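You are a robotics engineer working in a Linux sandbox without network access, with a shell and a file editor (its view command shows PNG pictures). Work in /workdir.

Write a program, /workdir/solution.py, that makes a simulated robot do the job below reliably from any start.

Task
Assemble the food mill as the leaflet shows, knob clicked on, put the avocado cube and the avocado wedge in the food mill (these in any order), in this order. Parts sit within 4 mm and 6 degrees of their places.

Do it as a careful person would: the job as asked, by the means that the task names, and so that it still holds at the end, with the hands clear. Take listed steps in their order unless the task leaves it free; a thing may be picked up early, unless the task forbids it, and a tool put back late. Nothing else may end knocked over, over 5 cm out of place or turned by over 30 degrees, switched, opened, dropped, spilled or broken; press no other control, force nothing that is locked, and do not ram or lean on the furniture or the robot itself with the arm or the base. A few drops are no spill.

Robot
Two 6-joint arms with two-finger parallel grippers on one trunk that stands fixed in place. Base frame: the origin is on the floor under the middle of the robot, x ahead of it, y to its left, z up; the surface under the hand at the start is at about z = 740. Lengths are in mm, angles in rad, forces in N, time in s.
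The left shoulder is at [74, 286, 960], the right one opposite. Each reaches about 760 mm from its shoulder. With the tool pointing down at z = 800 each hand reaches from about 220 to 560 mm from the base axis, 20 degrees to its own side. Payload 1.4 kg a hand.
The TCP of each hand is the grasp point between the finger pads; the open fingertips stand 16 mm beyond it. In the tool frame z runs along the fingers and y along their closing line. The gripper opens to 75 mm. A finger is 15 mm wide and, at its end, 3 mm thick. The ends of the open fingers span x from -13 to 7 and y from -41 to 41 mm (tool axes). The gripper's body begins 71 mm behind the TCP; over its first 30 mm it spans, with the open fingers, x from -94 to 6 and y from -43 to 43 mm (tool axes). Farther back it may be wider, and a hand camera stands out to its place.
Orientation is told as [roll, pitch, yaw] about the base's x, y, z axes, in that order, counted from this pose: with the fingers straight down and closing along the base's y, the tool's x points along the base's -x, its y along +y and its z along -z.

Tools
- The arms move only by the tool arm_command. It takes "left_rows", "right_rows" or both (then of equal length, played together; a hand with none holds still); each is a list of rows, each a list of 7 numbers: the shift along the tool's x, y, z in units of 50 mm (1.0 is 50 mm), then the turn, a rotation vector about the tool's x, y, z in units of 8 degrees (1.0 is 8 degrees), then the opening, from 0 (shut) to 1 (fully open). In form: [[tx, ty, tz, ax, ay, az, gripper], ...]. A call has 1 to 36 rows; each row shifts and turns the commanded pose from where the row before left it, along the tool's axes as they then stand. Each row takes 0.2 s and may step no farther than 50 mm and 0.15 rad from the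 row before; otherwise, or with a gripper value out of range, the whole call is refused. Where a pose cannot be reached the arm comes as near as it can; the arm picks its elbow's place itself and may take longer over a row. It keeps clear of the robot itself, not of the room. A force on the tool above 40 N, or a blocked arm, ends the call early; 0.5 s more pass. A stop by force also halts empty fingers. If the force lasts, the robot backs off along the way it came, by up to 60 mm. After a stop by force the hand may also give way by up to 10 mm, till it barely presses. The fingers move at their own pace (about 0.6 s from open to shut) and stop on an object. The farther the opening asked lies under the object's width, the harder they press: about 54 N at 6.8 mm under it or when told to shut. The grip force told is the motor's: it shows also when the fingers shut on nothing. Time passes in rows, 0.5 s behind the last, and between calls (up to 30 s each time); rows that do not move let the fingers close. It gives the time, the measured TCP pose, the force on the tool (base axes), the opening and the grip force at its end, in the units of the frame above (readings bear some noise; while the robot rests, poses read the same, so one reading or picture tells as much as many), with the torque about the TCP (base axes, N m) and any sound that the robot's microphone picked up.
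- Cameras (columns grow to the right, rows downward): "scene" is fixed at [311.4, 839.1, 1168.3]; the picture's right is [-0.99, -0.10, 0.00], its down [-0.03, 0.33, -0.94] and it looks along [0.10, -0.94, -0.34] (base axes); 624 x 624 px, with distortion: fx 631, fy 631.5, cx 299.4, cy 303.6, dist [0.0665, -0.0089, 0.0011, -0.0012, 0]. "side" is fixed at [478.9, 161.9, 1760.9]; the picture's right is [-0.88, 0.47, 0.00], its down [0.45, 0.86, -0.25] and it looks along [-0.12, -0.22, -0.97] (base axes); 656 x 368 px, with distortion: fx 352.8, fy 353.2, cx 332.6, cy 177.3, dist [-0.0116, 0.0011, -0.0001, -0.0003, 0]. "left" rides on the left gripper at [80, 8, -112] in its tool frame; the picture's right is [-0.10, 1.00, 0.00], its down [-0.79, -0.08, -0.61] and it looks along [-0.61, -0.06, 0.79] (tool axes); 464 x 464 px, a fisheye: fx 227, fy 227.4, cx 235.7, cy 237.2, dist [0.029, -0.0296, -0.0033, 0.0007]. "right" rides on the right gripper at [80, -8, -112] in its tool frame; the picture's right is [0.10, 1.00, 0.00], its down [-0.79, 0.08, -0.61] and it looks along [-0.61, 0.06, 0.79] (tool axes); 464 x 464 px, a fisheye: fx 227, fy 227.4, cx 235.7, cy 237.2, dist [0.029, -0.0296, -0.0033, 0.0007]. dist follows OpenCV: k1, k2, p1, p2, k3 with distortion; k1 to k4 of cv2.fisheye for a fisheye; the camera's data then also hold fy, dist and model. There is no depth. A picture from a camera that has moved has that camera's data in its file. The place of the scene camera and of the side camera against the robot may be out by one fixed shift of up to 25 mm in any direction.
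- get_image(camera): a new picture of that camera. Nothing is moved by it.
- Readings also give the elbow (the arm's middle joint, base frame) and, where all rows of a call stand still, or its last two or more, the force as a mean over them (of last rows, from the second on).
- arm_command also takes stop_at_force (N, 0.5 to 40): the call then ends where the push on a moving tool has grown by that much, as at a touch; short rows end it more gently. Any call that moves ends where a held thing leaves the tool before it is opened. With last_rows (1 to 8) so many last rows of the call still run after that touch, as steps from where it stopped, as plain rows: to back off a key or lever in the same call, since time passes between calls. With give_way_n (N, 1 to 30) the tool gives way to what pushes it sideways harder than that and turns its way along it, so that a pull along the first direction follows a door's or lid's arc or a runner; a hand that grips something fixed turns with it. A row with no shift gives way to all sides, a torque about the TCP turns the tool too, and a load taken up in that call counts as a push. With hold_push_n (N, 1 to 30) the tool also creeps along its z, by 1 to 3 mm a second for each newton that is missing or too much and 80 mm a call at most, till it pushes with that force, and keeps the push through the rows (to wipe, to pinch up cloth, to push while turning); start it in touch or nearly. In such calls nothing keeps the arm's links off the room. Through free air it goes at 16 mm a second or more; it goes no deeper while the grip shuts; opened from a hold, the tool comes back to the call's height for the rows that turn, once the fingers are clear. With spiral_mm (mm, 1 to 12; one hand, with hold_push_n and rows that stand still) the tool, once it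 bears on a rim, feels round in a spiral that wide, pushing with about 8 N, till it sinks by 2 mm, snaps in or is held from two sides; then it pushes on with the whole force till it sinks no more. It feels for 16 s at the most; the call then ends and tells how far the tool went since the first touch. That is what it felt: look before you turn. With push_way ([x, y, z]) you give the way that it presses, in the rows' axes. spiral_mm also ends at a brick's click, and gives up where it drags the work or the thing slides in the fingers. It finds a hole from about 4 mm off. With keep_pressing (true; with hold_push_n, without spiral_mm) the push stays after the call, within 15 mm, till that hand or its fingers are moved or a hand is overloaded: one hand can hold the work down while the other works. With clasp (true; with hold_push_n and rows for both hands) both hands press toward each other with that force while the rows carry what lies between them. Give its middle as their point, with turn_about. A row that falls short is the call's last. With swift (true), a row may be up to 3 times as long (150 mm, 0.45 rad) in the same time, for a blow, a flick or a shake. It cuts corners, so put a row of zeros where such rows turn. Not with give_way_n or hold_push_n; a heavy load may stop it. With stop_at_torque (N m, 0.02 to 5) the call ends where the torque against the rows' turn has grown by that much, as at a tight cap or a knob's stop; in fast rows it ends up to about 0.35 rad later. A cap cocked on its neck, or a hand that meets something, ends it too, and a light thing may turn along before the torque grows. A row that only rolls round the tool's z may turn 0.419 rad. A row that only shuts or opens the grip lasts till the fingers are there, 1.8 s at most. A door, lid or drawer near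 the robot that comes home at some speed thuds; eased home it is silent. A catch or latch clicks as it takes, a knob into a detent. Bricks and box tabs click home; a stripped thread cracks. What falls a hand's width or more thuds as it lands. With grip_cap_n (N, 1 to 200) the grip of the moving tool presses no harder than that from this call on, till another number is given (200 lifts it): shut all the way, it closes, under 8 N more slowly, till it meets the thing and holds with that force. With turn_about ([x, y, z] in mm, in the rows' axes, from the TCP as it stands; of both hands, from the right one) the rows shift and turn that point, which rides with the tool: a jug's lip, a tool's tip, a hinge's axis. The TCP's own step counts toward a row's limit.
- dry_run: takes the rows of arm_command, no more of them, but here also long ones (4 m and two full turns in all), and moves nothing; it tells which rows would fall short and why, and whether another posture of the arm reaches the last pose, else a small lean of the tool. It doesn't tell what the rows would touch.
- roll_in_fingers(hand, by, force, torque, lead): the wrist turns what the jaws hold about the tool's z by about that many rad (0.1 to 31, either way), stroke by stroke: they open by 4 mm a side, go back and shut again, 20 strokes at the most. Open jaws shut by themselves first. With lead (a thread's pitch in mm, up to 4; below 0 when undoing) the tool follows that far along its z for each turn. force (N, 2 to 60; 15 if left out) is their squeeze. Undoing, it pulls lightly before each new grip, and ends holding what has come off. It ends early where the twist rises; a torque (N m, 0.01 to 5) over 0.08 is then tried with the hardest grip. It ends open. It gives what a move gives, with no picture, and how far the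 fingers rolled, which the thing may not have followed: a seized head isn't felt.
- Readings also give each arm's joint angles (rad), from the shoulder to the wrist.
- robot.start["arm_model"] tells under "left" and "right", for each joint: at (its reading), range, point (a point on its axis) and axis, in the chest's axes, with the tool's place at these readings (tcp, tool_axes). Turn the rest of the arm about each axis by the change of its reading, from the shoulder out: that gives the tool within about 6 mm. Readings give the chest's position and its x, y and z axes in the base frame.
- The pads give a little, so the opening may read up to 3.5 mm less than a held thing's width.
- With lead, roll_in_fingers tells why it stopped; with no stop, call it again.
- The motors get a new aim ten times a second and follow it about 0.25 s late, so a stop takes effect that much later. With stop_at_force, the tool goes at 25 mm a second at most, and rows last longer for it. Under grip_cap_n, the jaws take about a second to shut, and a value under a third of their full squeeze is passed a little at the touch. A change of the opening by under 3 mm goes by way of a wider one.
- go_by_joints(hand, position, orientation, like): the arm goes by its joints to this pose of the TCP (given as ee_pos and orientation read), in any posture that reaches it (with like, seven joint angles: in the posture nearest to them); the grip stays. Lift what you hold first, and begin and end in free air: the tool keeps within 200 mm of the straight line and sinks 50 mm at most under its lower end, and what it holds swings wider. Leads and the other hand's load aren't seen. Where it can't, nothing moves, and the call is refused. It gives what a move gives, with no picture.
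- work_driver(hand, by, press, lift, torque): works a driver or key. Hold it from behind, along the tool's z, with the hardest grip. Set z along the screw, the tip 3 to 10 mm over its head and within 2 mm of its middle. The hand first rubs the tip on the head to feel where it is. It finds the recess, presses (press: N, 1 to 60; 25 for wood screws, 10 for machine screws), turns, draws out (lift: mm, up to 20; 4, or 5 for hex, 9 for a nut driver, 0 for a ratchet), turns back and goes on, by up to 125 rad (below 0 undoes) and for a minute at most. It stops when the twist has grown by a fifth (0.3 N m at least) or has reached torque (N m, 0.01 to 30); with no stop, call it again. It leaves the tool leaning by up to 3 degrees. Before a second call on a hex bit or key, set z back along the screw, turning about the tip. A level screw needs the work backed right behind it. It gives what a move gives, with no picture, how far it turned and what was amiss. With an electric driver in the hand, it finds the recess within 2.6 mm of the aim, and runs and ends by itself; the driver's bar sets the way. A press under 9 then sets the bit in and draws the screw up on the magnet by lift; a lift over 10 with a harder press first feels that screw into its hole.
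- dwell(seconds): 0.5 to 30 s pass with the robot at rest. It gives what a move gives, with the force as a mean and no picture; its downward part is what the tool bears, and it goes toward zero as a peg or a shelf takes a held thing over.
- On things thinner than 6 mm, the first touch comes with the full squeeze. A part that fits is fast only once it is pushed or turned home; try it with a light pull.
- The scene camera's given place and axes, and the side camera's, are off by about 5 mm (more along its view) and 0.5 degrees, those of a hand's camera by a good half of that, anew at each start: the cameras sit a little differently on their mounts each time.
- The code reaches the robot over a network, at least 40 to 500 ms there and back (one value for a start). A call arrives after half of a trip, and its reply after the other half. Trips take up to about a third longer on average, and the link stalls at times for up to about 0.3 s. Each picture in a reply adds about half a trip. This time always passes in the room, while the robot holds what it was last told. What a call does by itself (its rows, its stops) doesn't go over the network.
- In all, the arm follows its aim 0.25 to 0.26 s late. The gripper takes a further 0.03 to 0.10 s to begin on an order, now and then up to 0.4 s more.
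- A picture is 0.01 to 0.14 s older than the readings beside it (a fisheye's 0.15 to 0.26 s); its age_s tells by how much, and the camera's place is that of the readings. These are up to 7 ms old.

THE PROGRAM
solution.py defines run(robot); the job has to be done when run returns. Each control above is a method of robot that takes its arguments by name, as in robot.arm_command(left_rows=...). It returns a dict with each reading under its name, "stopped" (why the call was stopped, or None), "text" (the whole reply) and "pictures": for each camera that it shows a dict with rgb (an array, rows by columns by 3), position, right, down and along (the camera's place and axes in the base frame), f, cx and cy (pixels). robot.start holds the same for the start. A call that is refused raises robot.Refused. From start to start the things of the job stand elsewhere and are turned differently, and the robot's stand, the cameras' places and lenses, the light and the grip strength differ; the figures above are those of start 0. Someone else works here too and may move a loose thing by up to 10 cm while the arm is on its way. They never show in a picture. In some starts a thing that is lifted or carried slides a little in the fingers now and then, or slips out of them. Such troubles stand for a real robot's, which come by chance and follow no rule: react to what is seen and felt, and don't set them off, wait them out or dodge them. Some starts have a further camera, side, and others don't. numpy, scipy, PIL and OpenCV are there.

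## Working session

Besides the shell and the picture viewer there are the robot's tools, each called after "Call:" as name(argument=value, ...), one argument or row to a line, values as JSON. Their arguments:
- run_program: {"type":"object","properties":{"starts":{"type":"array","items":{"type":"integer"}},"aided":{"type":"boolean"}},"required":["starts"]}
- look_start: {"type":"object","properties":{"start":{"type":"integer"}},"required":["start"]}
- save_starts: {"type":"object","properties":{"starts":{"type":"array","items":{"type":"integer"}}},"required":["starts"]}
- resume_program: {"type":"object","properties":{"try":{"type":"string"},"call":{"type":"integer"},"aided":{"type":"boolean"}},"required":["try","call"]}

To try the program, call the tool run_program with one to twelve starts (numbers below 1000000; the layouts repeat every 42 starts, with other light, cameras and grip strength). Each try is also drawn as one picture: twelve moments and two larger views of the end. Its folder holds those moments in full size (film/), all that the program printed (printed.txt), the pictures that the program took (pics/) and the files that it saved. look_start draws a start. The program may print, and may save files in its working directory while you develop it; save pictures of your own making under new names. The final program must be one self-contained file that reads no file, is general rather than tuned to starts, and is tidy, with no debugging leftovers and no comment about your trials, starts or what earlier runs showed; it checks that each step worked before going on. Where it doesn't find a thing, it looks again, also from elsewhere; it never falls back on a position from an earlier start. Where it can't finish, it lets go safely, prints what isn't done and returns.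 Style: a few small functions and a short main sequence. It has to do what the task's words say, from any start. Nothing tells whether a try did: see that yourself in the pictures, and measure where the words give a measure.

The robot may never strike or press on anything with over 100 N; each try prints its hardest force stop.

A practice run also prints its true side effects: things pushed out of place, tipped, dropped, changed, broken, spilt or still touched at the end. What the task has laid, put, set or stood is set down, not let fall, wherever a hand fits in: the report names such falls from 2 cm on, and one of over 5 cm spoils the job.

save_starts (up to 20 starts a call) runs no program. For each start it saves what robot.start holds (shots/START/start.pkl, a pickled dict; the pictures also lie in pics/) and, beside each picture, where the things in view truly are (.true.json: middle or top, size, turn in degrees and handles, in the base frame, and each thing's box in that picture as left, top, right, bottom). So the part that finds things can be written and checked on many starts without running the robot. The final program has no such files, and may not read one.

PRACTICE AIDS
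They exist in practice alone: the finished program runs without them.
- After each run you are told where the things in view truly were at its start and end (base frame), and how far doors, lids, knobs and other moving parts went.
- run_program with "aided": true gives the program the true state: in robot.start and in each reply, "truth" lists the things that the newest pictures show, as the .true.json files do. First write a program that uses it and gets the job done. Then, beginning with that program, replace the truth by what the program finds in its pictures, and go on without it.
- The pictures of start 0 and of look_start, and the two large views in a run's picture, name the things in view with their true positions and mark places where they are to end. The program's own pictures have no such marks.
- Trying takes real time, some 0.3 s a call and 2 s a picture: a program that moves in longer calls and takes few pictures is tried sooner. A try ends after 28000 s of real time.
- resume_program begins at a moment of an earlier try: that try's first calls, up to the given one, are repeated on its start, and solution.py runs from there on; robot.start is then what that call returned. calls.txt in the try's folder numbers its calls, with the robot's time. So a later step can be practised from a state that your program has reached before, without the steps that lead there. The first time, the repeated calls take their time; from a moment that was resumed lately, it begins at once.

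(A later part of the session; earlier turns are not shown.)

```bash
cd /workdir; cat src/g_room.py src/h_arm.py src/i_plan.py
```

```text
# ---------------------------------------------------------------- what stands in the way

def clutter(volume, known):
    """Points on top of whatever else hides the counter, on the leaflets, and over the neighbours' low things."""
    places, pictures = counter_grid(3), []
    for view in volume.views:
        colour, free = colours(view), depth_picture(view, places[volume.counter]) < 1e4
        free &= cv2.erode(depth_picture(view, known), np.ones((11, 11))) == 1e4
        pictures.append(weighted(1 - colour[..., WOOD] * (1 - colour[..., YELLOW]), view.clear * free))
    solid = np.mean([blend(volume.views, pictures, counter_grid(3, z))[..., 0] for z in TABLE + np.arange(0, 80, 10)], 0) > 0.45
    places[ndimage.binary_dilation(ndimage.binary_opening(solid & volume.counter, np.ones((5, 5))), iterations=2), 2] = TABLE + 86
    places[volume.behind > 0, 2] = TABLE + 1.4 * volume.behind[volume.behind > 0]
    places[:, ~ndimage.binary_dilation(volume.counter.any(0), iterations=12), 2] = TABLE + 25
    places = places[places[..., 2] > TABLE]
    return places[cKDTree(known[:, :2]).query(places[:, :2], distance_upper_bound=5)[0] > 5]


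class Relief:
    """The height of a cloud of points seen from above, widened by each of some margins."""
    CELL = 1.5

    def __init__(self, points, margins=(2, 4.5, 7.5, 12)):
        self.low = points[:, :2].min(0) - 30
        cells = ((points[:, :2] - self.low) / self.CELL).astype(int)
        top = np.full(cells.max(0) + 20, TABLE, np.float32)
        np.maximum.at(top, tuple(cells.T), points[:, 2].astype(np.float32))
        discs = [cv2.getStructuringElement(cv2.MORPH_ELLIPSE, (2 * round(margin / self.CELL) + 1,) * 2) for margin in margins]
        self.layers = np.dstack([cv2.dilate(top, disc) for disc in discs])

    def headroom(self, frames, body):
        """How far a body stays above the relief at each of these poses, for each margin."""
        flat, out = frames.reshape(-1, 4, 4).astype(np.float32), [np.zeros((0, self.layers.shape[2]))]
        for first in range(0, len(flat), 200):
            points = apply(flat[first:first + 200], body.astype(np.float32))
            i, j = (np.clip((points[..., n] - self.low[n]) / self.CELL, 0, self.layers.shape[n] - 1).astype(np.int32) for n in (0, 1))
            out.append((points[..., 2:] - self.layers[i, j]).min(1))
        return np.vstack(out).reshape(frames.shape[:-2] + self.layers.shape[2:])

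    def crowding(self, frames, body):
        """A cost that grows as the body comes near the relief; inf where it touches."""
        room = self.headroom(frames, body)
        return np.where(room[..., 0] > 0.8, rising(room, 2.5, 0) @ [3, 3, 1, 0.4][:room.shape[-1]], np.inf)


def skins(things):
    return np.vstack([np.zeros((0, 3))] + [apply(thing.frame, thing.skin) for thing in things if thing.frame is not None])


def obstacles(*but):
    return skins(thing for thing in THINGS + [CLUTTER] if thing not in but)


CLUTTER = Shape([(np.zeros((1, 3)), None, None)])
CLUTTER.frame = np.eye(4)
# ---------------------------------------------------------------- the arms

EASY = np.array([[-1.2, -0.9, 1.1, -0.9, 1.1, -0.9], [1.8, 1.4, 2.5, 1.1, 2.04, 0.9]])
HARD = np.array([[-2.0, -1.4, 0.5, -1.4, 0.3, -1.95], [2.6, 1.9, 2.9, 1.38, 2.84, 1.95]])
STIFFNESS = np.array([80e3, 80e3, 80e3, 10e3, 10e3, 10e3])  # N mm / rad
CAMERA = np.array([80.0, 0.0, -112.0])
HAND_BALLS = np.array([[x, side * y, z, radius] for side in (1, -1) for x, y, z, radius in [  # as the robot guards itself
    (-2, 32, 3, 12), (-3, 51, -57, 12), (-20, 29, -45, 33), (-77, 44, -65, 18), (85, 8, -119, 11), (-60, 0, -162, 18)]])
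ARM_RADII = np.r_[[45] * 6, 65, 65, HAND_BALLS[:, 3] + 12]


def slide(start, end, shares):
    """Poses on the straight way between two poses."""
    return start @ nudge(np.outer(shares, six(inv(start) @ end)))


def gap(a, b):
    """How far two poses are apart: mm and degrees."""
    way = six(inv(a) @ b)
    return norm(way[..., :3], axis=-1), norm(way[..., 3:], axis=-1)


def trunk_gap(tools):
    """How far a hand stays from the trunk's platform and from the shoulders that stand on it."""
    x, y, z = np.moveaxis(apply(tools, HAND_BALLS[:, :3]), -1, 0)
    platform = np.hypot(np.maximum(x - PLATFORM_EDGE[0], 0), np.maximum(z - PLATFORM_EDGE[2], 0))
    return np.min(np.minimum(platform, np.hypot(x - 27, np.abs(y) - 300) - 96) - HAND_BALLS[:, 3], -1)


def arm_balls(side, tools):
    """The middles of the balls that fill the forearm, the wrist and the hand."""
    elbow, end = (frame[:, :3, 3] for frame in links(side, inverse(side, tools))[1:3])
    return np.hstack([np.linspace(elbow, end, 6, axis=1), apply(tools, np.vstack([-HAND, 66 * UP - HAND, HAND_BALLS[:, :3]]))])


def arm_gap(side, tools, others):
    """How far an arm at each of its poses stays from the other arm at any of that one's."""
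    apart = norm(arm_balls(side, tools)[:, :, None, None] - arm_balls(-side, others), axis=-1)
    return (apart - ARM_RADII[:, None, None] - ARM_RADII).min((1, 2, 3))


class Arm:
    """Its true joint angles are the readings q plus offset; aim is the pose that it was last told.
    load is the thing in its fingers, and hold that thing's pose in the tool's frame;
    refused are the poses that the robot would not take it to."""

    def __init__(self, robot, name):
        self.robot, self.name, self.side = robot, name, 1 if name == 'right' else -1
        self.offset = self.usual_offset = np.zeros(6)
        self.opening, self.load, self.hold, self.other, self.heard, self.refused = 75.0, None, None, None, '', []
        self.read(robot.start)
        self.aim = forward(self.side, self.q)
        self.mount = self.stated = inv(self.aim) @ picture_frame(robot.start['pictures'][name])

    def read(self, reply):
        turn = Rotation.from_euler('xyz', reply[self.name + '_orientation']).as_matrix()
        self.q = inverse(self.side, pose(reply[self.name + '_ee_pos'], turn) @ spin('y', np.pi))
        self.width, self.reply = reply[self.name + '_width'], reply
        self.heard += str(reply.get('heard', ''))
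        self.correct(self.offset)

    def correct(self, offset):
        self.offset, self.tool = offset, forward(self.side, self.q + offset)
        if self.load:
            self.load.frame = self.tool @ self.hold

    def strain(self, tools):
        """A cost that grows toward the joints' limits and the robot's own body; inf beyond them."""
        q = inverse(self.side, tools)
        near = (20 - trunk_gap(forward(self.side, q - self.offset))[..., None]) / 18
        over = np.concatenate([((q[..., None, :] - EASY) / (HARD - EASY)).max(-2), near], -1)
        for refused in self.refused:
            over[norm((tools - refused) * [100, 100, 100, 1], axis=(-2, -1)) < 35] = 1
        return np.where((over < 1).all(-1), 2 * np.sum(np.maximum(over, 0) ** 2, -1) + 0.4 * (q[..., 1] - 0.4) ** 2, np.inf)

    def rows(self, aims):
        steps = six(inv(np.array([self.aim, *aims[:-1]])) @ aims) / [50, 50, 50, 8, 8, 8]
        return {self.name + '_rows': [[*step, self.opening / 75] for step in steps.tolist()]}

    def can_follow(self, aims):
        return 'short' not in self.robot.dry_run(**self.rows(aims[::-(len(aims) // 36 + 1)][::-1]))['text']

    def send(self, aims, **how):
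        for first in range(0, len(aims), 36):
            self.read(self.robot.arm_command(**self.rows(aims[first:first + 36]), **how))
            self.aim = aims[first:first + 36][-1]
            if self.reply['stopped'] or 'out of reach' in self.reply['text']:
                self.aim = forward(self.side, self.q)
                raise Trouble(f"the {self.name} arm stopped: {self.reply['stopped'] or 'out of reach'}")

    def shift(self, target):
        """Straight to a pose, allowing for the sag that the arm has now; gives how far above it the hand stays."""
        end = target @ inv(self.tool) @ self.aim
        count = int(max(np.divide(gap(self.aim, end), [8, 4]))) + 1
        self.send(slide(self.aim, end, np.minimum(np.arange(1, count + 3) / count, 1)))
        return self.tool[2, 3] - target[2, 3]

    def push(self, forces):
        """Bear harder on what the hand touches, by each of these forces in turn."""
        tips = forward(self.side, self.q + np.vstack([np.zeros(6), 1e-4 * np.eye(6)]))[:, :3, 3]
        torques = np.asarray(forces) @ (1e4 * (tips[1:] - tips[0])).T
        self.send(forward(self.side, inverse(self.side, self.aim) + torques / STIFFNESS))

    def set_fingers(self, opening, force=200):
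        self.opening = opening
        self.send(np.array([self.aim] * 6), grip_cap_n=force)

    def joints(self, tools):
        path = inverse(self.side, tools)
        if np.isnan(path).any():
            raise Trouble(f'the {self.name} arm does not reach that far')
        return path

    def swing(self, path, step):
        """The aims along a path of true joint angles."""
        path = np.vstack([np.linspace(a, b, 8, endpoint=False) for a, b in zip(path, path[1:])] + [path[-1]])
        tools = forward(self.side, path)
        run = np.r_[0, np.cumsum(np.max(np.divide(gap(tools[:-1], tools[1:]), [[step], [6.5]]), 0))]
        marks = np.linspace(0, run[-1], int(run[-1]) + 2)
        return forward(self.side, np.stack([np.interp(marks, run, column) for column in path.T], -1) - self.offset)

    def route(self, target):
        """The aims that lead straight up, over everything in an arch, and straight down to a pose."""
        self.correct(self.usual_offset)
        body, ceiling = hand_skin(max(self.width, self.opening))[::2], Relief(obstacles(self.load), [26])
        body = np.vstack([body, apply(self.hold, self.load.skin[::len(self.load.skin) // 300 + 1])]) if self.load else body
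        room = 22 + (self.load.size / 4 if self.load else 0)  # a load sags

        def free(tools):
            lowest = (tools[..., 2, :3] @ body.T).min(-1) + tools[..., 2, 3]
            return (ceiling.headroom(tools, body)[..., 0] > room) & (lowest > TABLE + (45 if self.load else 120)) & (trunk_gap(tools) > 15)

        ends = []
        for end in (self.tool, target):
            column = lifted(end, np.arange(0, 200, 5.0))
            last = (free(column[:-1]) | np.isnan(inverse(self.side, column[1:])).any(1) | (np.arange(39) == 38)
                    | (np.isinf(self.strain(column[1:])) & np.isfinite(self.strain(column[:-1])))).argmax()
            ends.append(self.joints(column[np.r_[0, :last + 1]]))
        line, raises = np.linspace(ends[0][-1], ends[1][-1], 30), np.outer(np.arange(0, 0.7, 0.025), [0, -1, 0, 0, 0, 0])
        need = free(forward(self.side, line[:, None] + raises)).argmax(1)
        need = np.minimum(np.maximum.accumulate(need), np.maximum.accumulate(need[::-1])[::-1])
        arch = line + raises[1] * ndimage.uniform_filter1d(ndimage.maximum_filter1d(need, 5).astype(float), 5)[:, None]
        legs = [(np.vstack([ends[0], arch[:1]]), 15), (arch, 25 if self.load else 35), (np.vstack([arch[-1:], ends[1][::-1]]), 15)]
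        aims = np.vstack([self.swing(*leg)[1:] for leg in legs])
        return np.vstack([slide(self.aim, aims[0], [0.33, 0.67]), aims, aims[[-1, -1]]])

    def travel(self, target):
        self.send(self.route(target))

    def approach(self, target, height):
        """Travel to a height over a pose, unless the robot would not go all the way down to it."""
        aims = self.route(lifted(target, height))
        if self.can_follow(np.vstack([aims, self.swing(self.joints(lifted(target, [height, height / 2, 0])), 15)])):
            self.send(aims)
            return True
        self.refused.append(target)
        return False

    def park(self):
        self.travel(pointing([290, -400 * self.side, 1000], -0.3 * self.side, 0.25))
        if not self.load:
            self.set_fingers(75)

    def restart(self):
        """Park after anything may have happened, and tell the arm its pose anew."""
        self.read(self.robot.dwell(seconds=1))
        self.load = self.load if self.width > 3 else None
        self.park()
        turn = Rotation.from_matrix((self.aim @ spin('y', np.pi))[:3, :3]).as_euler('xyz')
        self.read(self.robot.go_by_joints(hand=self.name, position=self.aim[:3, 3].tolist(), orientation=turn.tolist(),
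                                          like=self.reply[self.name + '_joint angles']))

    def look(self, play=0.0):
        view = View(self.robot.get_image(camera=self.name)['pictures'][self.name], self, play)
        mask_hands(view, (view.tool, self.width))
        self.q = view.q
        self.correct(self.offset)
        return view
# ---------------------------------------------------------------- choosing grips and poses

def grips(spots, pads, headings=(0,), pitches=np.r_[-40:70:5, 70:150:10]):
    """Tool poses in a thing's frame that bring one of the pads (tool frame) to one of its spots."""
    heading, pitch, i, j = grid(headings, pitches, range(len(spots)), range(len(pads))).T
    return pointing(np.array(spots)[i], np.radians(heading), np.radians(pitch)) @ pose(-np.array(pads)[j])


def end_grips(thing, pads):
    """Tool poses that take a round thing by its two ends."""
    return pose(thing.middle) @ spin('x', np.pi / 2) @ grips([(0, 0, 0)], pads, [0], [50, 70, 90, 110, 130])


def chunk_grips(spots, headings, cost):
    """Groups of grips on a piece of avocado; they cost more the farther they are turned from these headings."""
    return [(cost + skew ** 2 / 300, grips(spots, [PAD], np.unique(np.add.outer(headings, [-skew, skew])), range(-40, 65, 10)))
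            for skew in (0, 15, 30)]


class Step:
    """A thing's groups of grips, each with a cost; the opening before, and the widths and force of, a good grip; how far the
    fingers must rise to clear it; what it sits on in the mill and how high; and from what height over its seat on it must be
    within a tolerance of its way in. doubt is the cost of each grip for each arm; it grows as grips are tried."""

    def __init__(self, thing, groups, opening, widths, force, clear, base=None, seat=0, entry=RIM, tolerance=3):
        self.thing, self.opening, self.widths, self.force, self.clear = thing, opening, widths, force, clear
        self.base, self.seat, self.entry, self.tolerance, self.goal, self.done = base, seat, entry, tolerance, None, False
        self.poses = np.vstack([poses for _, poses in groups])
        self.doubt = np.tile(np.concatenate([np.full(len(poses), cost, float) for cost, poses in groups]), (2, 1))


CORNER, TIP, PAD, DEEP = (2, 0, 14), (0, 0, 12), (-1, 0, 9), (-4, 0, 4)
SPARE = 12  # by so much the fingers open to let go
AROUND = range(0, 360, 10)
STEPS = [
    Step(HOPPER, [(0, grips([(102, 0, 60)], [DEEP], [0, 180]))], 37, (17, 26), 200, 22, BASIN, 37.5, 12, 3),
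    Step(DISC, [(0, grips([(0, 0, 96)], [DEEP])), (0, grips([(0, 0, 72)], [PAD], pitches=range(50, 150, 10)))],
         21, (4, 10), 200, 25, HOPPER, SEAT + 1, 15, 2),
    Step(PADDLE, [(0, grips([(0, 0, 44), (0, 0, 54)], [DEEP], AROUND)), (4, grips([(48.6, 0, 84)], [TIP], AROUND))],
         32, (14, 22), 200, 55, DISC, 5, POST_TOP - 5, 1.2),
    Step(SPRING, [(0, grips([(0, 0, 16.5)], [TIP])), (1, grips([(0, 0, 15)], [CORNER])), (2, end_grips(SPRING, [TIP, CORNER]))],
         30, (12.4, 22), 20, 18, DISC, 5 + TUBE_TOP, POST_TOP - 5 - TUBE_TOP, 1.5),
    Step(KNOB, [(0, grips([(0, 0, 12)], [PAD, TIP])), (1, grips([(0, 0, 7)], [PAD, TIP], pitches=range(100, 270, 5))),
                (1, end_grips(KNOB, [PAD, TIP, CORNER]))], 37, (15, 26), 200, 18, DISC, 94, POST_TOP - 94, 1.4),
    Step(WEDGE, chunk_grips([(0, 0, 13)], [0, 180], 0)[:2] + chunk_grips([(0, -6, 16), (0, 6, 16)], [90, 270], 3), 60, (12, 50), 12, 22),
    Step(CUBE, chunk_grips([(0, 0, 16)], [0, 90, 180, 270], 0), 46, (12, 38), 12, 22)]


def hold_costs(arms, step, poses, frames, rise, more=np.zeros((0, 3))):
    """For each pose of a thing, each arm and each grip: how awkward it is to hold it there and to go straight up by rise.
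    more are points that will be in the way besides what is there now."""
    tools, hand = frames[:, None] @ poses, hand_skin(step.opening)
    _, firsts, tilts = np.unique(np.round(frames[:, 2, :3], 3) + 0, axis=0, return_index=True, return_inverse=True)
    own = np.array([Relief(apply(frames[i], step.thing.skin), (2, 4.5)).crowding(tools[i], hand) for i in firsts])
    own = np.minimum(own, 15) if any(arm.load for arm in arms) and len(poses) <= len(step.thing.twins) else own
    blind = ~past_trunk(apply(tools, CAMERA[None])[..., 0, :], tools[..., :3, 3] - 20 * UP)
    own = own[tilts.ravel()] + 4 * tools[..., 2, 1] ** 2 + 0.5 * tools[..., 2, 2] + 0.5 + 3 * blind
    cost, alive = np.full(own.shape + (len(arms),), np.inf), np.isfinite(own)
    cost[alive] = np.stack([np.maximum(arm.strain(tools[alive]), arm.strain(lifted(tools[alive], rise))) for arm in arms], -1)
    alive = np.isfinite(cost).any(-1)
    cost[alive] += (own[alive] + Relief(np.vstack([obstacles(step.thing), more])).crowding(tools[alive], hand))[:, None]
    return cost.swapaxes(1, 2)


def next_step():
    return next(step for step in STEPS if not step.done)


def shut_in(arms, step):
    """Whether the finished mill will be in the way of the good grips on a thing."""
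    frames, mill = step.thing.frame @ step.thing.twins, apply(BASIN.frame, lathe((76, 106), (58, 106), (58, 145), (0, 155)))
    if norm(step.thing.centre - BASIN.centre) > 220:
        return False
    now, later = (hold_costs(arms, step, step.poses, frames, 60, more).min() for more in (mill[:0], mill))
    return later > max(now + 3, 9)


def seat(step, yaw):
    """A part's pose in the mill: upright, under its way in."""
    return pose(apply(step.base.frame, (step.seat + step.entry) * UP[None])[0] - step.entry * UP) @ spin('z', yaw)


def hooked(goal, tilt=15, back=6):
    """The hopper's pose with its handle raised by tilt, so that only its far side dips into the basin, and drawn back."""
    return goal @ about([-72, 0, 36], nudge([back, 0, 0, 0, -tilt, 0]))


def seat_goals(arms, step, poses):
    """A part's poses in the mill, and the cost of holding it there for each pose, arm and grip."""
    goals = seat(step, np.radians(np.arange(0, 360, 10)))
    costs = hold_costs(arms, step, poses, goals, step.entry + 40)
    if step.thing is HOPPER:  # its handle must not overhang what is still to be fetched
        waiting = cKDTree(skins(later.thing for later in STEPS[1:])[:, :2])
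        costs += hold_costs(arms, step, poses, hooked(goals), 25) / 2 + 5 * rising(waiting.query(apply(goals, np.array([[135, 0, 0]]))[:, :, :2])[0], 130, 20)[..., None]
    return goals, costs


def avocado_goals(arms, step, poses):
    """The same for a piece of avocado that is as low in the hopper as it and the hand can go. One grip stands for all."""
    world, grip, rng = Relief(obstacles(step.thing), [1.5, 4.5]), poses[len(poses) // 100], np.random.default_rng(0)
    low, high = np.array([[-np.pi, 20, -np.pi, -0.5, -0.4], [np.pi, 42, np.pi, 1.0, 0.4]])
    goals, costs = np.tile(np.eye(4), (2, 1, 1)), np.full((2, 2, len(poses)), np.inf)
    for side, arm in enumerate(arms):
        hand, draws = hand_skin(SPARE + (arm.width if arm.load else 24)), rng.uniform(low, high, (6000, 5))
        for spread in (0.06, 0.04, 0.02, 0.01, 0):
            around, out, heading, pitch, lean = draws.T
            spots = DISC.frame[:3, 3] + out[:, None] * spin('z', around)[:, :3, 0]
            tools = pointing(spots, heading, pitch) @ spin('x', lean) @ pose(-np.array(PAD))
            cost, height = np.maximum(arm.strain(lifted(tools, 30)), arm.strain(lifted(tools, 140))), np.zeros(len(tools))
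            near = tools[cost < 4]
            height[cost < 4] = np.maximum(1 - world.headroom(near @ inv(grip), step.thing.skin[::3])[:, 0], 2 - world.headroom(near, hand)[:, 1])
            cost = np.where(cost < 4, cost + (height - 30) / 5, np.inf)
            draws = (draws[np.argsort(cost)[:20], None] + rng.normal(0, spread * (high - low), (20, 30, 5))).reshape(-1, 5)
        best = cost.argmin()
        goals[side], costs[side, side] = lifted(tools[best], height[best]) @ inv(grip), cost[best] if height[best] < 62 else np.inf
    return goals, costs


def resting_poses(thing):
    """Poses in which a thing can be let go on the way, at the roomiest spot of each stretch of the counter, and how it settles."""
    spots = grid(np.arange(270, 530, 15), np.arange(-260, 260, 13), [TABLE]).reshape(-1, 5, 8, 3).swapaxes(0, 1).reshape(5, -1, 3)
    room = np.minimum(cKDTree(obstacles(thing)[::3, :2]).query(spots[..., :2])[0], cKDTree(CLUTTER.brink).query(spots)[0] - 30)
    spots = spots[range(5), room.argmax(1)][room.max(1) > min(thing.size + 8, room.max() - 1)]
    *tilts, roll = np.radians(thing.rests).T
    turns = (ROUND[::2, None, None] @ spin('y', np.transpose(tilts)) @ spin('z', roll)[:, None]).reshape(-1, 2, 4, 4)
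    points = apply(turns, thing.skin[::3])
    under = np.concatenate([points.mean(-2)[..., :2], points[..., 2:].min(-2)], -1)
    return (pose(spots[:, None, None] - under) @ turns).reshape(-1, 2, 4, 4)


def detour(arms, step, poses, start, goal_costs):
    """Cost, arm, grip and resting poses of the best move after which a thing can be gripped anew."""
    firsts, seconds = np.argsort(start.min(0))[:120], np.isfinite(goal_costs).any((0, 1))
    rests = resting_poses(step.thing)
    costs = start[:, firsts] + hold_costs(arms, step, poses[firsts], rests[:, 0], 60) + gap(rests[:, 0], rests[:, 1])[1][:, None, None] / 10
    best = np.argsort(costs.min((1, 2)))[:300]
    rests, costs = rests[best], costs[best]
    twins = rests[:, 1, None] @ step.thing.twins[::18 if step.thing.rests is END_OR_SIDE else 2]
    onward = hold_costs(arms, step, step.poses[seconds], twins.reshape(-1, 4, 4), 60) + (goal_costs.min(0) + step.doubt)[:, seconds]
    costs += onward.reshape(len(rests), 1, -1).min(-1, keepdims=True, initial=30) + (5 if step.base else 12)
    rest, side, grip = np.unravel_index(costs.argmin(), costs.shape)
    return costs.min(), side, firsts[grip], rests[rest]


def plan(arms, step, poses, start):
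    """For these grips and their cost at the start: the best arm and grip, and the thing's pose in the mill or its resting poses."""
    find_goals = seat_goals if step.base else avocado_goals
    if step is next_step():
        goals, costs = find_goals(arms, step, poses)
        goal, side, grip = np.unravel_index((start + costs).argmin(), costs.shape)
        options = [((start + costs).min(), side, grip, goals[[goal]])]
        if options[0][0] > 7:
            options.append(detour(arms, step, poses, start, costs if poses is step.poses else find_goals(arms, step, step.poses)[1]))
    else:
        options = [detour(arms, step, poses, start, 0 * step.doubt[None])]
    cost, *choice = min(options, key=lambda option: option[0])
    if np.isinf(cost):
        raise Trouble(f'no grip brings the {step.thing.name} to its place')
    plan.cost = cost  # dev
    return choice


def choose_grip(arms, step):
    frames = step.thing.frame @ step.thing.twins
    start = hold_costs(arms, step, step.poses, frames, 60) + step.doubt
    side, grip, _ = plan(arms, step, step.poses, start.min(0))
    step.thing.frame = frames[start[:, side, grip].argmin()]
    return arms[side], step.poses[grip]


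def choose_goal(arms, arm, step):
    holds = arm.hold @ step.thing.twins
    start = np.array([[0 if each is arm else np.inf] * len(holds) for each in arms])
    _, twin, goals = plan(arms, step, inv(holds), start)
    arm.hold = holds[twin]
    return goals


def viewpoints(arm, spot, tools):
    """Poses from which an arm sees a spot over the mill from the side, while the other hand is at these poses:
    the best, and then ones that leave more and more room between the arms."""
    draws = np.random.default_rng(0).uniform([-np.pi, 0.3, 180, -1.7, -0.05, -0.7], [np.pi, 0.9, 320, 1.7, 0.5, 0.7], (30000, 6))
    bearing, slope, distance, roll, up, across = draws.T
    views = (pointing(spot, bearing, np.pi / 2 - slope) @ pose(-np.outer(distance, UP)) @ spin('z', roll)
             @ spin('x', across) @ spin('y', -up) @ pose(-CAMERA))
    crosswise = np.abs(np.sin(bearing - azimuth(spot - apply(tools[0], CAMERA[None])[0])))
    sights = np.vstack([apply(BASIN.frame, ring(78, 95, 12)), spot + ring(15, 0, 6), spot + ring(15, 25, 6)])
    hidden = 1 - sample(arm.sight.clear, arm.sight.project(apply(arm.sight.tool @ inv(views), sights))).mean(1)
    cost = arm.strain(views) + distance / 50 + 6 * (1 - crosswise) + 4 * np.abs(slope - 0.5) + 20 * hidden
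    order = np.argsort(cost)[:min(2500, np.isfinite(cost).sum())]
    views, cost, hand = views[order], cost[order], hand_skin(arm.opening)[::5]
    room = arm_gap(arm.side, views, tools)
    cost += 20 * rising(room, 35, -5) + 30 * rising(Relief(obstacles(), [20]).headroom(views, hand)[:, 0], 40, 10)
    needed = 0
    for i in np.argsort(cost)[:np.sum(cost < 22)]:
        if room[i] > needed:
            needed = room[i] + 3
            yield views[i]


def overhead(arm, spot):
    """The easiest pose from which an arm looks down on a spot."""
    heading, pitch, back, height = grid(np.radians(np.arange(0, 360, 15)), np.arange(-0.3, 0.7, 0.1), range(0, 210, 20), range(1000, 1120, 20)).T
    eyes = np.outer(height, UP) + spot * [1, 1, 0] - back[:, None] * spin('z', heading)[:, :3, 0]
    tools = pointing(eyes, heading, pitch) @ pose(-CAMERA)
    slant = np.arctan2(back, height - spot[2])
    cost = arm.strain(tools) + 8 * slant + 20 * rising(pitch - slant, 0, 0.4) + 20 * rising(tools[:, 2, 3], 960, 920)
    return tools[cost.argmin()]
```

```bash
cd /workdir; cat src/j_look.py src/k_steps.py
```

```text
# ---------------------------------------------------------------- looking

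SURVEY = [  # for the left hand: x, y, heading, pitch, roll
    (300, 330, 0, -10, 0), (290, 120, -20, -10, 0), (430, 0, -40, 20, 0), (545, 40, -25, 30, 0),
    (550, 140, -15, 30, -80), (540, 360, 10, 22, 0), (400, 290, 70, 20, 0), (380, 380, -80, 20, 0)]
SURVEY_SHIFTS = [0, 30, -20] * 3
FIRM, LEVEL, TILTED = np.array([[0.3, 0.3, 0.3, 0.1, 0.1, 0.5], [4, 4, 3, 0.1, 0.1, 6], [4, 4, 3, 6, 6, 6]])
HELD = np.array([2, 0.4, 2, 0.7, 4, 0.7])


def tour(arms, shift):
    """Pictures from all over the counter, one arm after the other."""
    views = []
    for arm in arms:
        for x, y, *angles in SURVEY:
            heading, pitch, roll = np.radians(angles)
            arm.travel(pointing([x, -arm.side * (y + shift), 945], -arm.side * heading, pitch) @ spin('z', arm.side * roll))
            views.append(arm.look(0.8))
        arm.park()
    return views


def learn_camera(arm, views):
    """Where an arm's camera truly sits, and the counter's colour in it."""
    for view in views:
        mask_hands(view)
    arm.mount, arm.wood, arm.sight = find_mount(views[2:6]), wood_tone(views), views[0]
    for view in views:
        view.correct(view.error)
        mask_hands(view, (view.tool, view.width))


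def survey(arms, shift):
    """Look the counter over with the free hands. The first time, this also tells how far the joints are from their readings."""
    views, new = tour([arm for arm in arms if not arm.load], shift), [] if ATLAS.views else arms
    for arm in new:
        learn_camera(arm, [view for view in views if view.arm is arm])
    ATLAS.extend(views)
    for arm in new:
        arm.usual_offset = np.median([view.error for view in views if view.arm is arm], 0)
    return Volume(views)


def mill_parts():
    return [BASIN] + [step.thing for step in STEPS if step.done and step.base]


def locate_mill(volume):
    """Find the basin, or the hopper on it; what is in there has moved along."""
    placed = [BASIN] + [step.thing for step in STEPS if step.done]
    mark, frames = placed[:2][-1], [thing.frame for thing in placed]
    before = mark.frame
    for thing in THINGS:
        thing.frame = None
    found = find(mark, volume, [36 * (mark is HOPPER)], [before] * (before is not None))
    for thing, frame in zip(placed, frames):
        thing.frame = frame if found is None else found if thing is mark else found @ inv(before) @ frame


def shows_in_hopper(thing, views):
    """Whether the views show avocado in the hopper besides any put there before. If so, this piece is taken to lie there."""
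    places = DISC.frame[:3, 3] + grid(*[np.arange(-58, 59, 2)] * 2, [20])
    known = cKDTree(skins(step.thing for step in STEPS if step.done and not step.base)[:, :2])
    places = places[(norm(places - DISC.frame[:3, 3], axis=1) < 60) & (known.query(places[:, :2])[0] > 7)]
    seen = np.array([visible(view, places, depth_picture(view, skins(mill_parts()))) for view in views])
    green = np.array([sample(colours(view)[..., GREEN], view.project(places)) for view in views])
    places = places[np.sum(seen * green, 0) > 0.5 * seen.sum(0)]
    if len(places) < 40:
        return False
    across = np.linalg.eigh(np.cov(places[:, :2].T))[1][:, 0]
    thing.frame = pose(places.mean(0) - 12 * UP) @ spin('z', azimuth(across))
    return True


def locate(volume, holding):
    """Find the mill and, unless a hand is busy holding, all loose things. What doesn't show is left where it was last seen."""
    before = {thing: thing.frame for thing in THINGS}
    locate_mill(volume)
    for thing in [thing for thing in THINGS if thing.frame is None and not holding]:
        hints = [before[thing]] * (before[thing] is not None)
        hints += [seat(step, azimuth(hint[:3, 0])) for hint in hints for step in STEPS if step.thing is thing and step.base in mill_parts()]
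        floors = [0, 4, 12] * 2 + [42] * (STEPS[0].done and thing not in (CUBE, WEDGE))
        thing.frame = find(thing, volume, floors if thing.size < 70 else [0] + [36] * bool(hints), hints)
    step = next_step()
    if not step.base and step.thing.frame is None and not holding:
        step.done = shows_in_hopper(step.thing, volume.views)
    for thing in THINGS:
        thing.frame = before[thing] if thing.frame is None else thing.frame
        if thing.frame is None and thing not in (DISH, BOARD):
            raise Trouble(f'the {thing.name} is not in sight')
    if not holding:
        orient_knob(volume.views)
        CLUTTER.skin, CLUTTER.brink = clutter(volume, skins(THINGS)), counter_grid(3)[~volume.counter]


def cover(view, *but):
    """Points on all that may hide something in a view: the things and the other hand."""
    other = view.arm.other
    hand = np.vstack([finger_skins(other.width, 1.2), block([-94, -45, -100], [6, 45, -62])])
    return np.vstack([obstacles(CLUTTER, *but), apply(other.tool, hand)])


def best_move(things, views, moves, doubt=0.003):
    """The one of these moves that puts the things' outlines on the views' edges best; each mm costs this doubt."""
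    centre = things[0].centre
    drift = norm(apply(moves, centre[None])[:, 0] - centre, axis=1) + norm(six(moves)[:, 3:], axis=1) / 2
    score = -doubt * len(views) * drift
    for view in views:
        depth, outlines = depth_picture(view, cover(view)), []
        for thing in things:
            points, ways, edges = np.hsplit(thing.outline(view, thing.frame), 3)
            outlines.append(np.hstack([apply(thing.frame, points), ways @ thing.frame[:3, :3].T, edges]))
        outline = np.vstack(outlines)
        outline = outline[visible(view, outline[:, :3], depth)]
        if len(outline) > 10:
            score += edge_score(view, moves, outline[::len(outline) // 150 + 1])
    return moves[score.argmax()]


def shifts(way, reach):
    """Moves across a direction, up to this distance."""
    return pose(grid(*[np.arange(-reach, reach + 0.1, 1.5)] * 2) @ np.linalg.svd(way[None])[2][1:])


def anchor(views):
    """Learn from the surroundings in these views where their hands truly are."""
    ATLAS.extend(views)
    for view in views:
        view.arm.correct(view.error)


def relocate(view, move):
    """Take it that a view's hand truly is where this move brings it."""
    view.correct(inverse(view.arm.side, move @ view.tool) - view.q)
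    view.arm.correct(view.error)


def observe(spreads, views, first=0):
    """Fit things, each with how far it may be off, and the views to each other; a held thing is off in the tool's axes.
    Gives the share of each thing's outline that showed where it should, in the views from first on."""
    things, count = list(spreads), len(spreads)
    holders = {view.arm.load: j for j, view in enumerate(views)}
    pivots = [views[holders[thing]].tool @ pose(PAD) if thing in holders else pose(thing.centre) for thing in things]
    centre, starts = things[0].centre, [inv(pivot) @ thing.frame for pivot, thing in zip(pivots, things)]

    def drift(x, j):
        return about(centre, nudge(x[..., 6 * (count + j):][..., :6]))

    def moved(x, i):
        frame = pivots[i] @ nudge(x[..., 6 * i:6 * i + 6]) @ starts[i]
        return drift(x, holders[things[i]]) @ frame if things[i] in holders else frame

    spread = np.r_[np.ravel(list(spreads.values())), np.outer([view.play for view in views], [1, 1, 1, 0.12, 0.12, 0.12]).ravel()]
    x, hits, counts = fit(things, views, lambda x, i, j: inv(drift(x, j)) @ moved(x, i), spread, (5, 4, 3, 2, 1.5),
                          [cover(view, *things) for view in views])
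    for j, view in enumerate(views):
        relocate(view, drift(x, j))
    for i, thing in enumerate(things):
        thing.frame = moved(x, i)
        if thing in holders:
            arm = views[holders[thing]].arm
            arm.hold = inv(arm.tool) @ thing.frame
    return dict(zip(things, (hits[:, first:].sum(1) + 1.5) / (counts[:, first:].sum(1) + 5)))
# ---------------------------------------------------------------- handling

def squared(grip):
    """A skew grip as it is once the closing fingers have turned the piece."""
    skew = wrap(4 * azimuth(grip[:3, 1])) / 4
    return spin('z', -skew) @ grip


def pick(step, arm, grip):
    thing, views = step.thing, []
    arm.opening = step.opening
    if not arm.approach(thing.frame @ grip, step.clear + 45):
        return
    step.doubt[int(arm.side > 0)] += gap(grip, step.poses)[1] < 25
    for heights in ([step.clear + 20, step.clear], [8, 0], []):
        views.append(arm.look())
        if len(views) == 1:
            anchor(views)
            thing.frame = best_move([thing], views, shifts(thing.centre - views[0].eye, 15)) @ thing.frame
        if observe({thing: LEVEL if level(thing.frame) else TILTED}, views, -1)[thing] < 0.22:
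            raise Trouble(f'the {thing.name} is not where it was')
        views[-1].play = 0.6
        for height in heights:
            arm.shift(lifted(thing.frame @ grip, height))
    arm.set_fingers(0, step.force)
    if not step.widths[0] < arm.width < step.widths[1]:
        let_go(arm, step, step.opening)
        raise Trouble(f'the fingers missed the {thing.name}')
    hold = nudge(six(inv(arm.tool) @ thing.frame @ grip) * [1, 0, 1, 0, 1, 0]) @ inv(grip if step.base else squared(grip))
    if thing is KNOB:
        before = KNOB.frame
        orient_knob(views)
        hold = hold @ inv(before) @ KNOB.frame
    arm.load, arm.hold = thing, hold
    for _ in range(3):
        arm.shift(lifted(arm.tool, 10))


def let_go(arm, step, opening):
    arm.load = None
    arm.set_fingers(opening)
    top = lifted(arm.tool, step.clear + 15)
    arm.shift(lifted(arm.tool, 12))
    arm.shift(top)


def bring_to(arm, goal, height):
    """Move the held thing to a height over its goal; gives how far above that it stays."""
    return arm.shift(lifted(goal, height) @ inv(arm.hold))


def set_down(arm, step, goal, settled):
    if not arm.approach(goal @ inv(arm.hold), 40):
        return
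    for height in (25, 12, 5, 1, -3, -6, -9):
        if bring_to(arm, goal, height) > 2.5 and height < 5:
            break
    let_go(arm, step, arm.width + SPARE)
    step.thing.frame = settled
    arm.park()


def post_watcher(arm, spot, tools):
    """Bring the other hand's camera to where it sees this one's work from the side, if there is such a place."""
    for view in viewpoints(arm.other, spot, tools):
        aims = arm.other.route(view)
        if arm.other.can_follow(aims):
            return arm.other.send(aims)


def slides(arm):
    """The moves by which a held thing may have slid between the pads."""
    step = min(100 / arm.load.size, 5)
    x, z, turn = grid(np.arange(-9, 9.1, 1.5), np.arange(-9, 9.1, 1.5), step * np.arange(-8, 9)).T
    pivot = arm.tool @ pose(PAD)
    return pivot @ pose(np.c_[x, 0 * x, z]) @ spin('y', np.radians(turn)) @ inv(pivot)


def register(step, arm, views, wide):
    thing, mill = step.thing, mill_parts()
    before = mill[-1].centre
    if wide:
        anchor(views)
        move = best_move(mill, views, shifts(UP, 9))
        for part in mill:
            part.frame = move @ part.frame
        thing.frame = best_move([thing], views, slides(arm), 0.01) @ thing.frame
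    spread = HELD * (1 if wide else 0.4) * [1, 1, 1, 1, min(1, (thing.size / 60) ** 1.5), 1]
    shares = observe({thing: spread, **{part: FIRM * wide for part in mill}}, views)
    if wide and shares[mill[:2][-1]] < 0.22:
        raise Trouble('the mill is not where it was')
    step.goal = seat(step, azimuth(step.goal[:3, 0])) if step.base else pose(mill[-1].centre - before) @ step.goal
    return np.array([shares[thing], shares[mill[:2][-1]]])


def watch(step, arm, wide=False):
    """Bring what is known of the held thing, the mill and both hands' places up to date, searching widely or not.
    Gives how well the thing and the mill show."""
    return register(step, arm, [arm.look(2 if wide else 1), arm.other.look(1.5 if wide else 0.3)], wide)


def align(arm, step):
    """Come down until the held thing is just over its way in."""
    shown, posed = watch(step, arm, True), hooked if step.thing is HOPPER else np.asarray
    for attempt in range(4):
        for heights in ([25, 14], [8, 4]):
            for height in heights:
                bring_to(arm, posed(step.goal), step.entry + height)
            if (watch(step, arm) < shown - 0.15).any():  # something has slid
                shown = watch(step, arm, True)
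        if norm((step.thing.frame - posed(step.goal))[:2, 3]) < step.tolerance * (1 + attempt / 3):
            return
        bring_to(arm, posed(step.goal), step.entry + 40)
    raise Trouble(f'the {step.thing.name} does not come over its place')


def hook_in(arm, goal):
    """Dip the hopper's far side into the basin, slide it up to the wall there, which centres it, and lower the handle."""
    for tilt, back, height in [(15, 6, 6), (15, 6, 0), (12, 0, -1), (7, -2, -1), (2, -2.5, -1), (0, -2.5, -3)]:
        bring_to(arm, hooked(goal, tilt, back), height)


def lower(arm, step):
    """Come down until the held thing is at its goal or bears on something; gives its height over the goal."""
    if step.thing is HOPPER:
        hook_in(arm, step.goal)
    else:
        for height in np.linspace(step.entry + 4, -2, int(step.entry / 12) + 4)[1:]:
            if bring_to(arm, step.goal, height) > 5:
                break
    watch(step, arm)
    return (step.thing.frame - step.goal)[2, 3]


def click(arm):
    """Press on the knob, harder and harder, until it snaps."""
    start = arm.aim
    for _ in range(4):
        if 'snap' not in arm.heard:
            arm.push(np.outer([0.5, 1, 1, 1], -4 * UP))
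    arm.send(slide(arm.aim, start, np.linspace(0.2, 1, 5)))


def seat_part(arm, step):
    arm.heard = ''
    for _ in range(3):
        align(arm, step)
        height = lower(arm, step)
        if step.thing is KNOB and height < 8:
            click(arm)
        if 'snap' in arm.heard if step.thing is KNOB else height < (4 if step.base else 20):
            return
        bring_to(arm, step.goal, step.entry + 40)
    if step.thing is KNOB:  # its hole may be at the other end
        arm.hold = arm.hold @ KNOB_FLIP
    raise Trouble(f'the {step.thing.name} does not go home')


def sits(step, views):
    """Whether a part shows in its seat."""
    share = observe({step.thing: TILTED / 2, **{part: 0 * FIRM for part in mill_parts()}}, views)[step.thing]
    if step.thing is HOPPER:  # the basin may have given way to it
        BASIN.frame = pose([*HOPPER.frame[:2, 3], BASIN.frame[2, 3]])
    return bool(share > 0.12 and np.abs(step.thing.frame - seat(step, 0))[:3, 3].max() < 4.5 and norm(step.thing.frame[2, :2]) * step.thing.size < 5)


def insert(arm, step, goal):
    tools = lifted(goal @ inv(arm.hold), np.linspace(0, step.entry + 40, 4))
    if not arm.approach(tools[0], step.entry + 40):
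        return
    post_watcher(arm, goal[:3, 3] + step.entry * UP, tools)
    step.goal = goal
    seat_part(arm, step)
    step.done = step.thing is KNOB
    let_go(arm, step, arm.width + SPARE)
    if step.base and not step.done:
        step.done = sits(step, [arm.look(2), arm.other.look(0.3)])
    arm.other.park()
    arm.park()
    if not step.base:
        nearer = arm if arm.side * goal[1, 3] < 0 else arm.other
        nearer.travel(overhead(nearer, step.thing.centre))
        step.done = shows_in_hopper(step.thing, [nearer.look()])
        nearer.park()
    if not step.done:
        raise Trouble(f'the {step.thing.name} is not in its place')


def advance(arms, step):
    """Pick a thing up, or bring it as far as it can go in its present grip."""
    holder = next((arm for arm in arms if arm.load), None)
    if holder:
        goals = choose_goal(arms, holder, step)
        (insert if len(goals) == 1 else set_down)(holder, step, *goals)
    else:
        pick(step, *choose_grip(arms, step))


def make_room(arms):
    """Before the mill grows, move the things that it would shut in."""
    for step in [step for step in STEPS[1:] if not STEPS[0].done for _ in range(6)]:
        loads = [arm.load for arm in arms if arm.load]
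        if step.thing in loads or not loads and shut_in(arms, step):
            advance(arms, step)


def do(arms, step):
    """Bring a thing to its place, putting it down and gripping it anew on the way if need be."""
    for _ in range(12):
        if step.done:
            return
        advance(arms, step)
    raise Trouble(f'the {step.thing.name} does not come into a good grip')


def clear_away(arms):
    for arm in sorted(arms, key=lambda arm: arm.side * arm.tool[1, 3]):
        arm.restart()


def give_up(arms):
    """Put down what is still held, and take the hands away."""
    clear_away(arms)
    for arm in arms * 4:
        for step in [step for step in STEPS if step.thing is arm.load]:
            rests = resting_poses(step.thing)
            set_down(arm, step, *rests[hold_costs([arm], step, inv(arm.hold)[None], rests[:, 0], 60).argmin()])


def run(robot):
    arms = [Arm(robot, 'left'), Arm(robot, 'right')]
    arms[0].other, arms[1].other = arms[1], arms[0]
    mishaps = Trouble, robot.Refused, ValueError, IndexError, cv2.error
    for shift in SURVEY_SHIFTS:
        try:
            clear_away(arms)
            locate(survey(arms, shift), any(arm.load for arm in arms))
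            make_room(arms)
            for step in STEPS:
                do(arms, step)
            return print('The mill is assembled and both pieces of avocado are in it.')
        except mishaps as trouble:
            print(f'Trouble: {trouble}.')
    print('Not done:', ', '.join(step.thing.name for step in STEPS if not step.done))
    with contextlib.suppress(*mishaps):
        give_up(arms)
```

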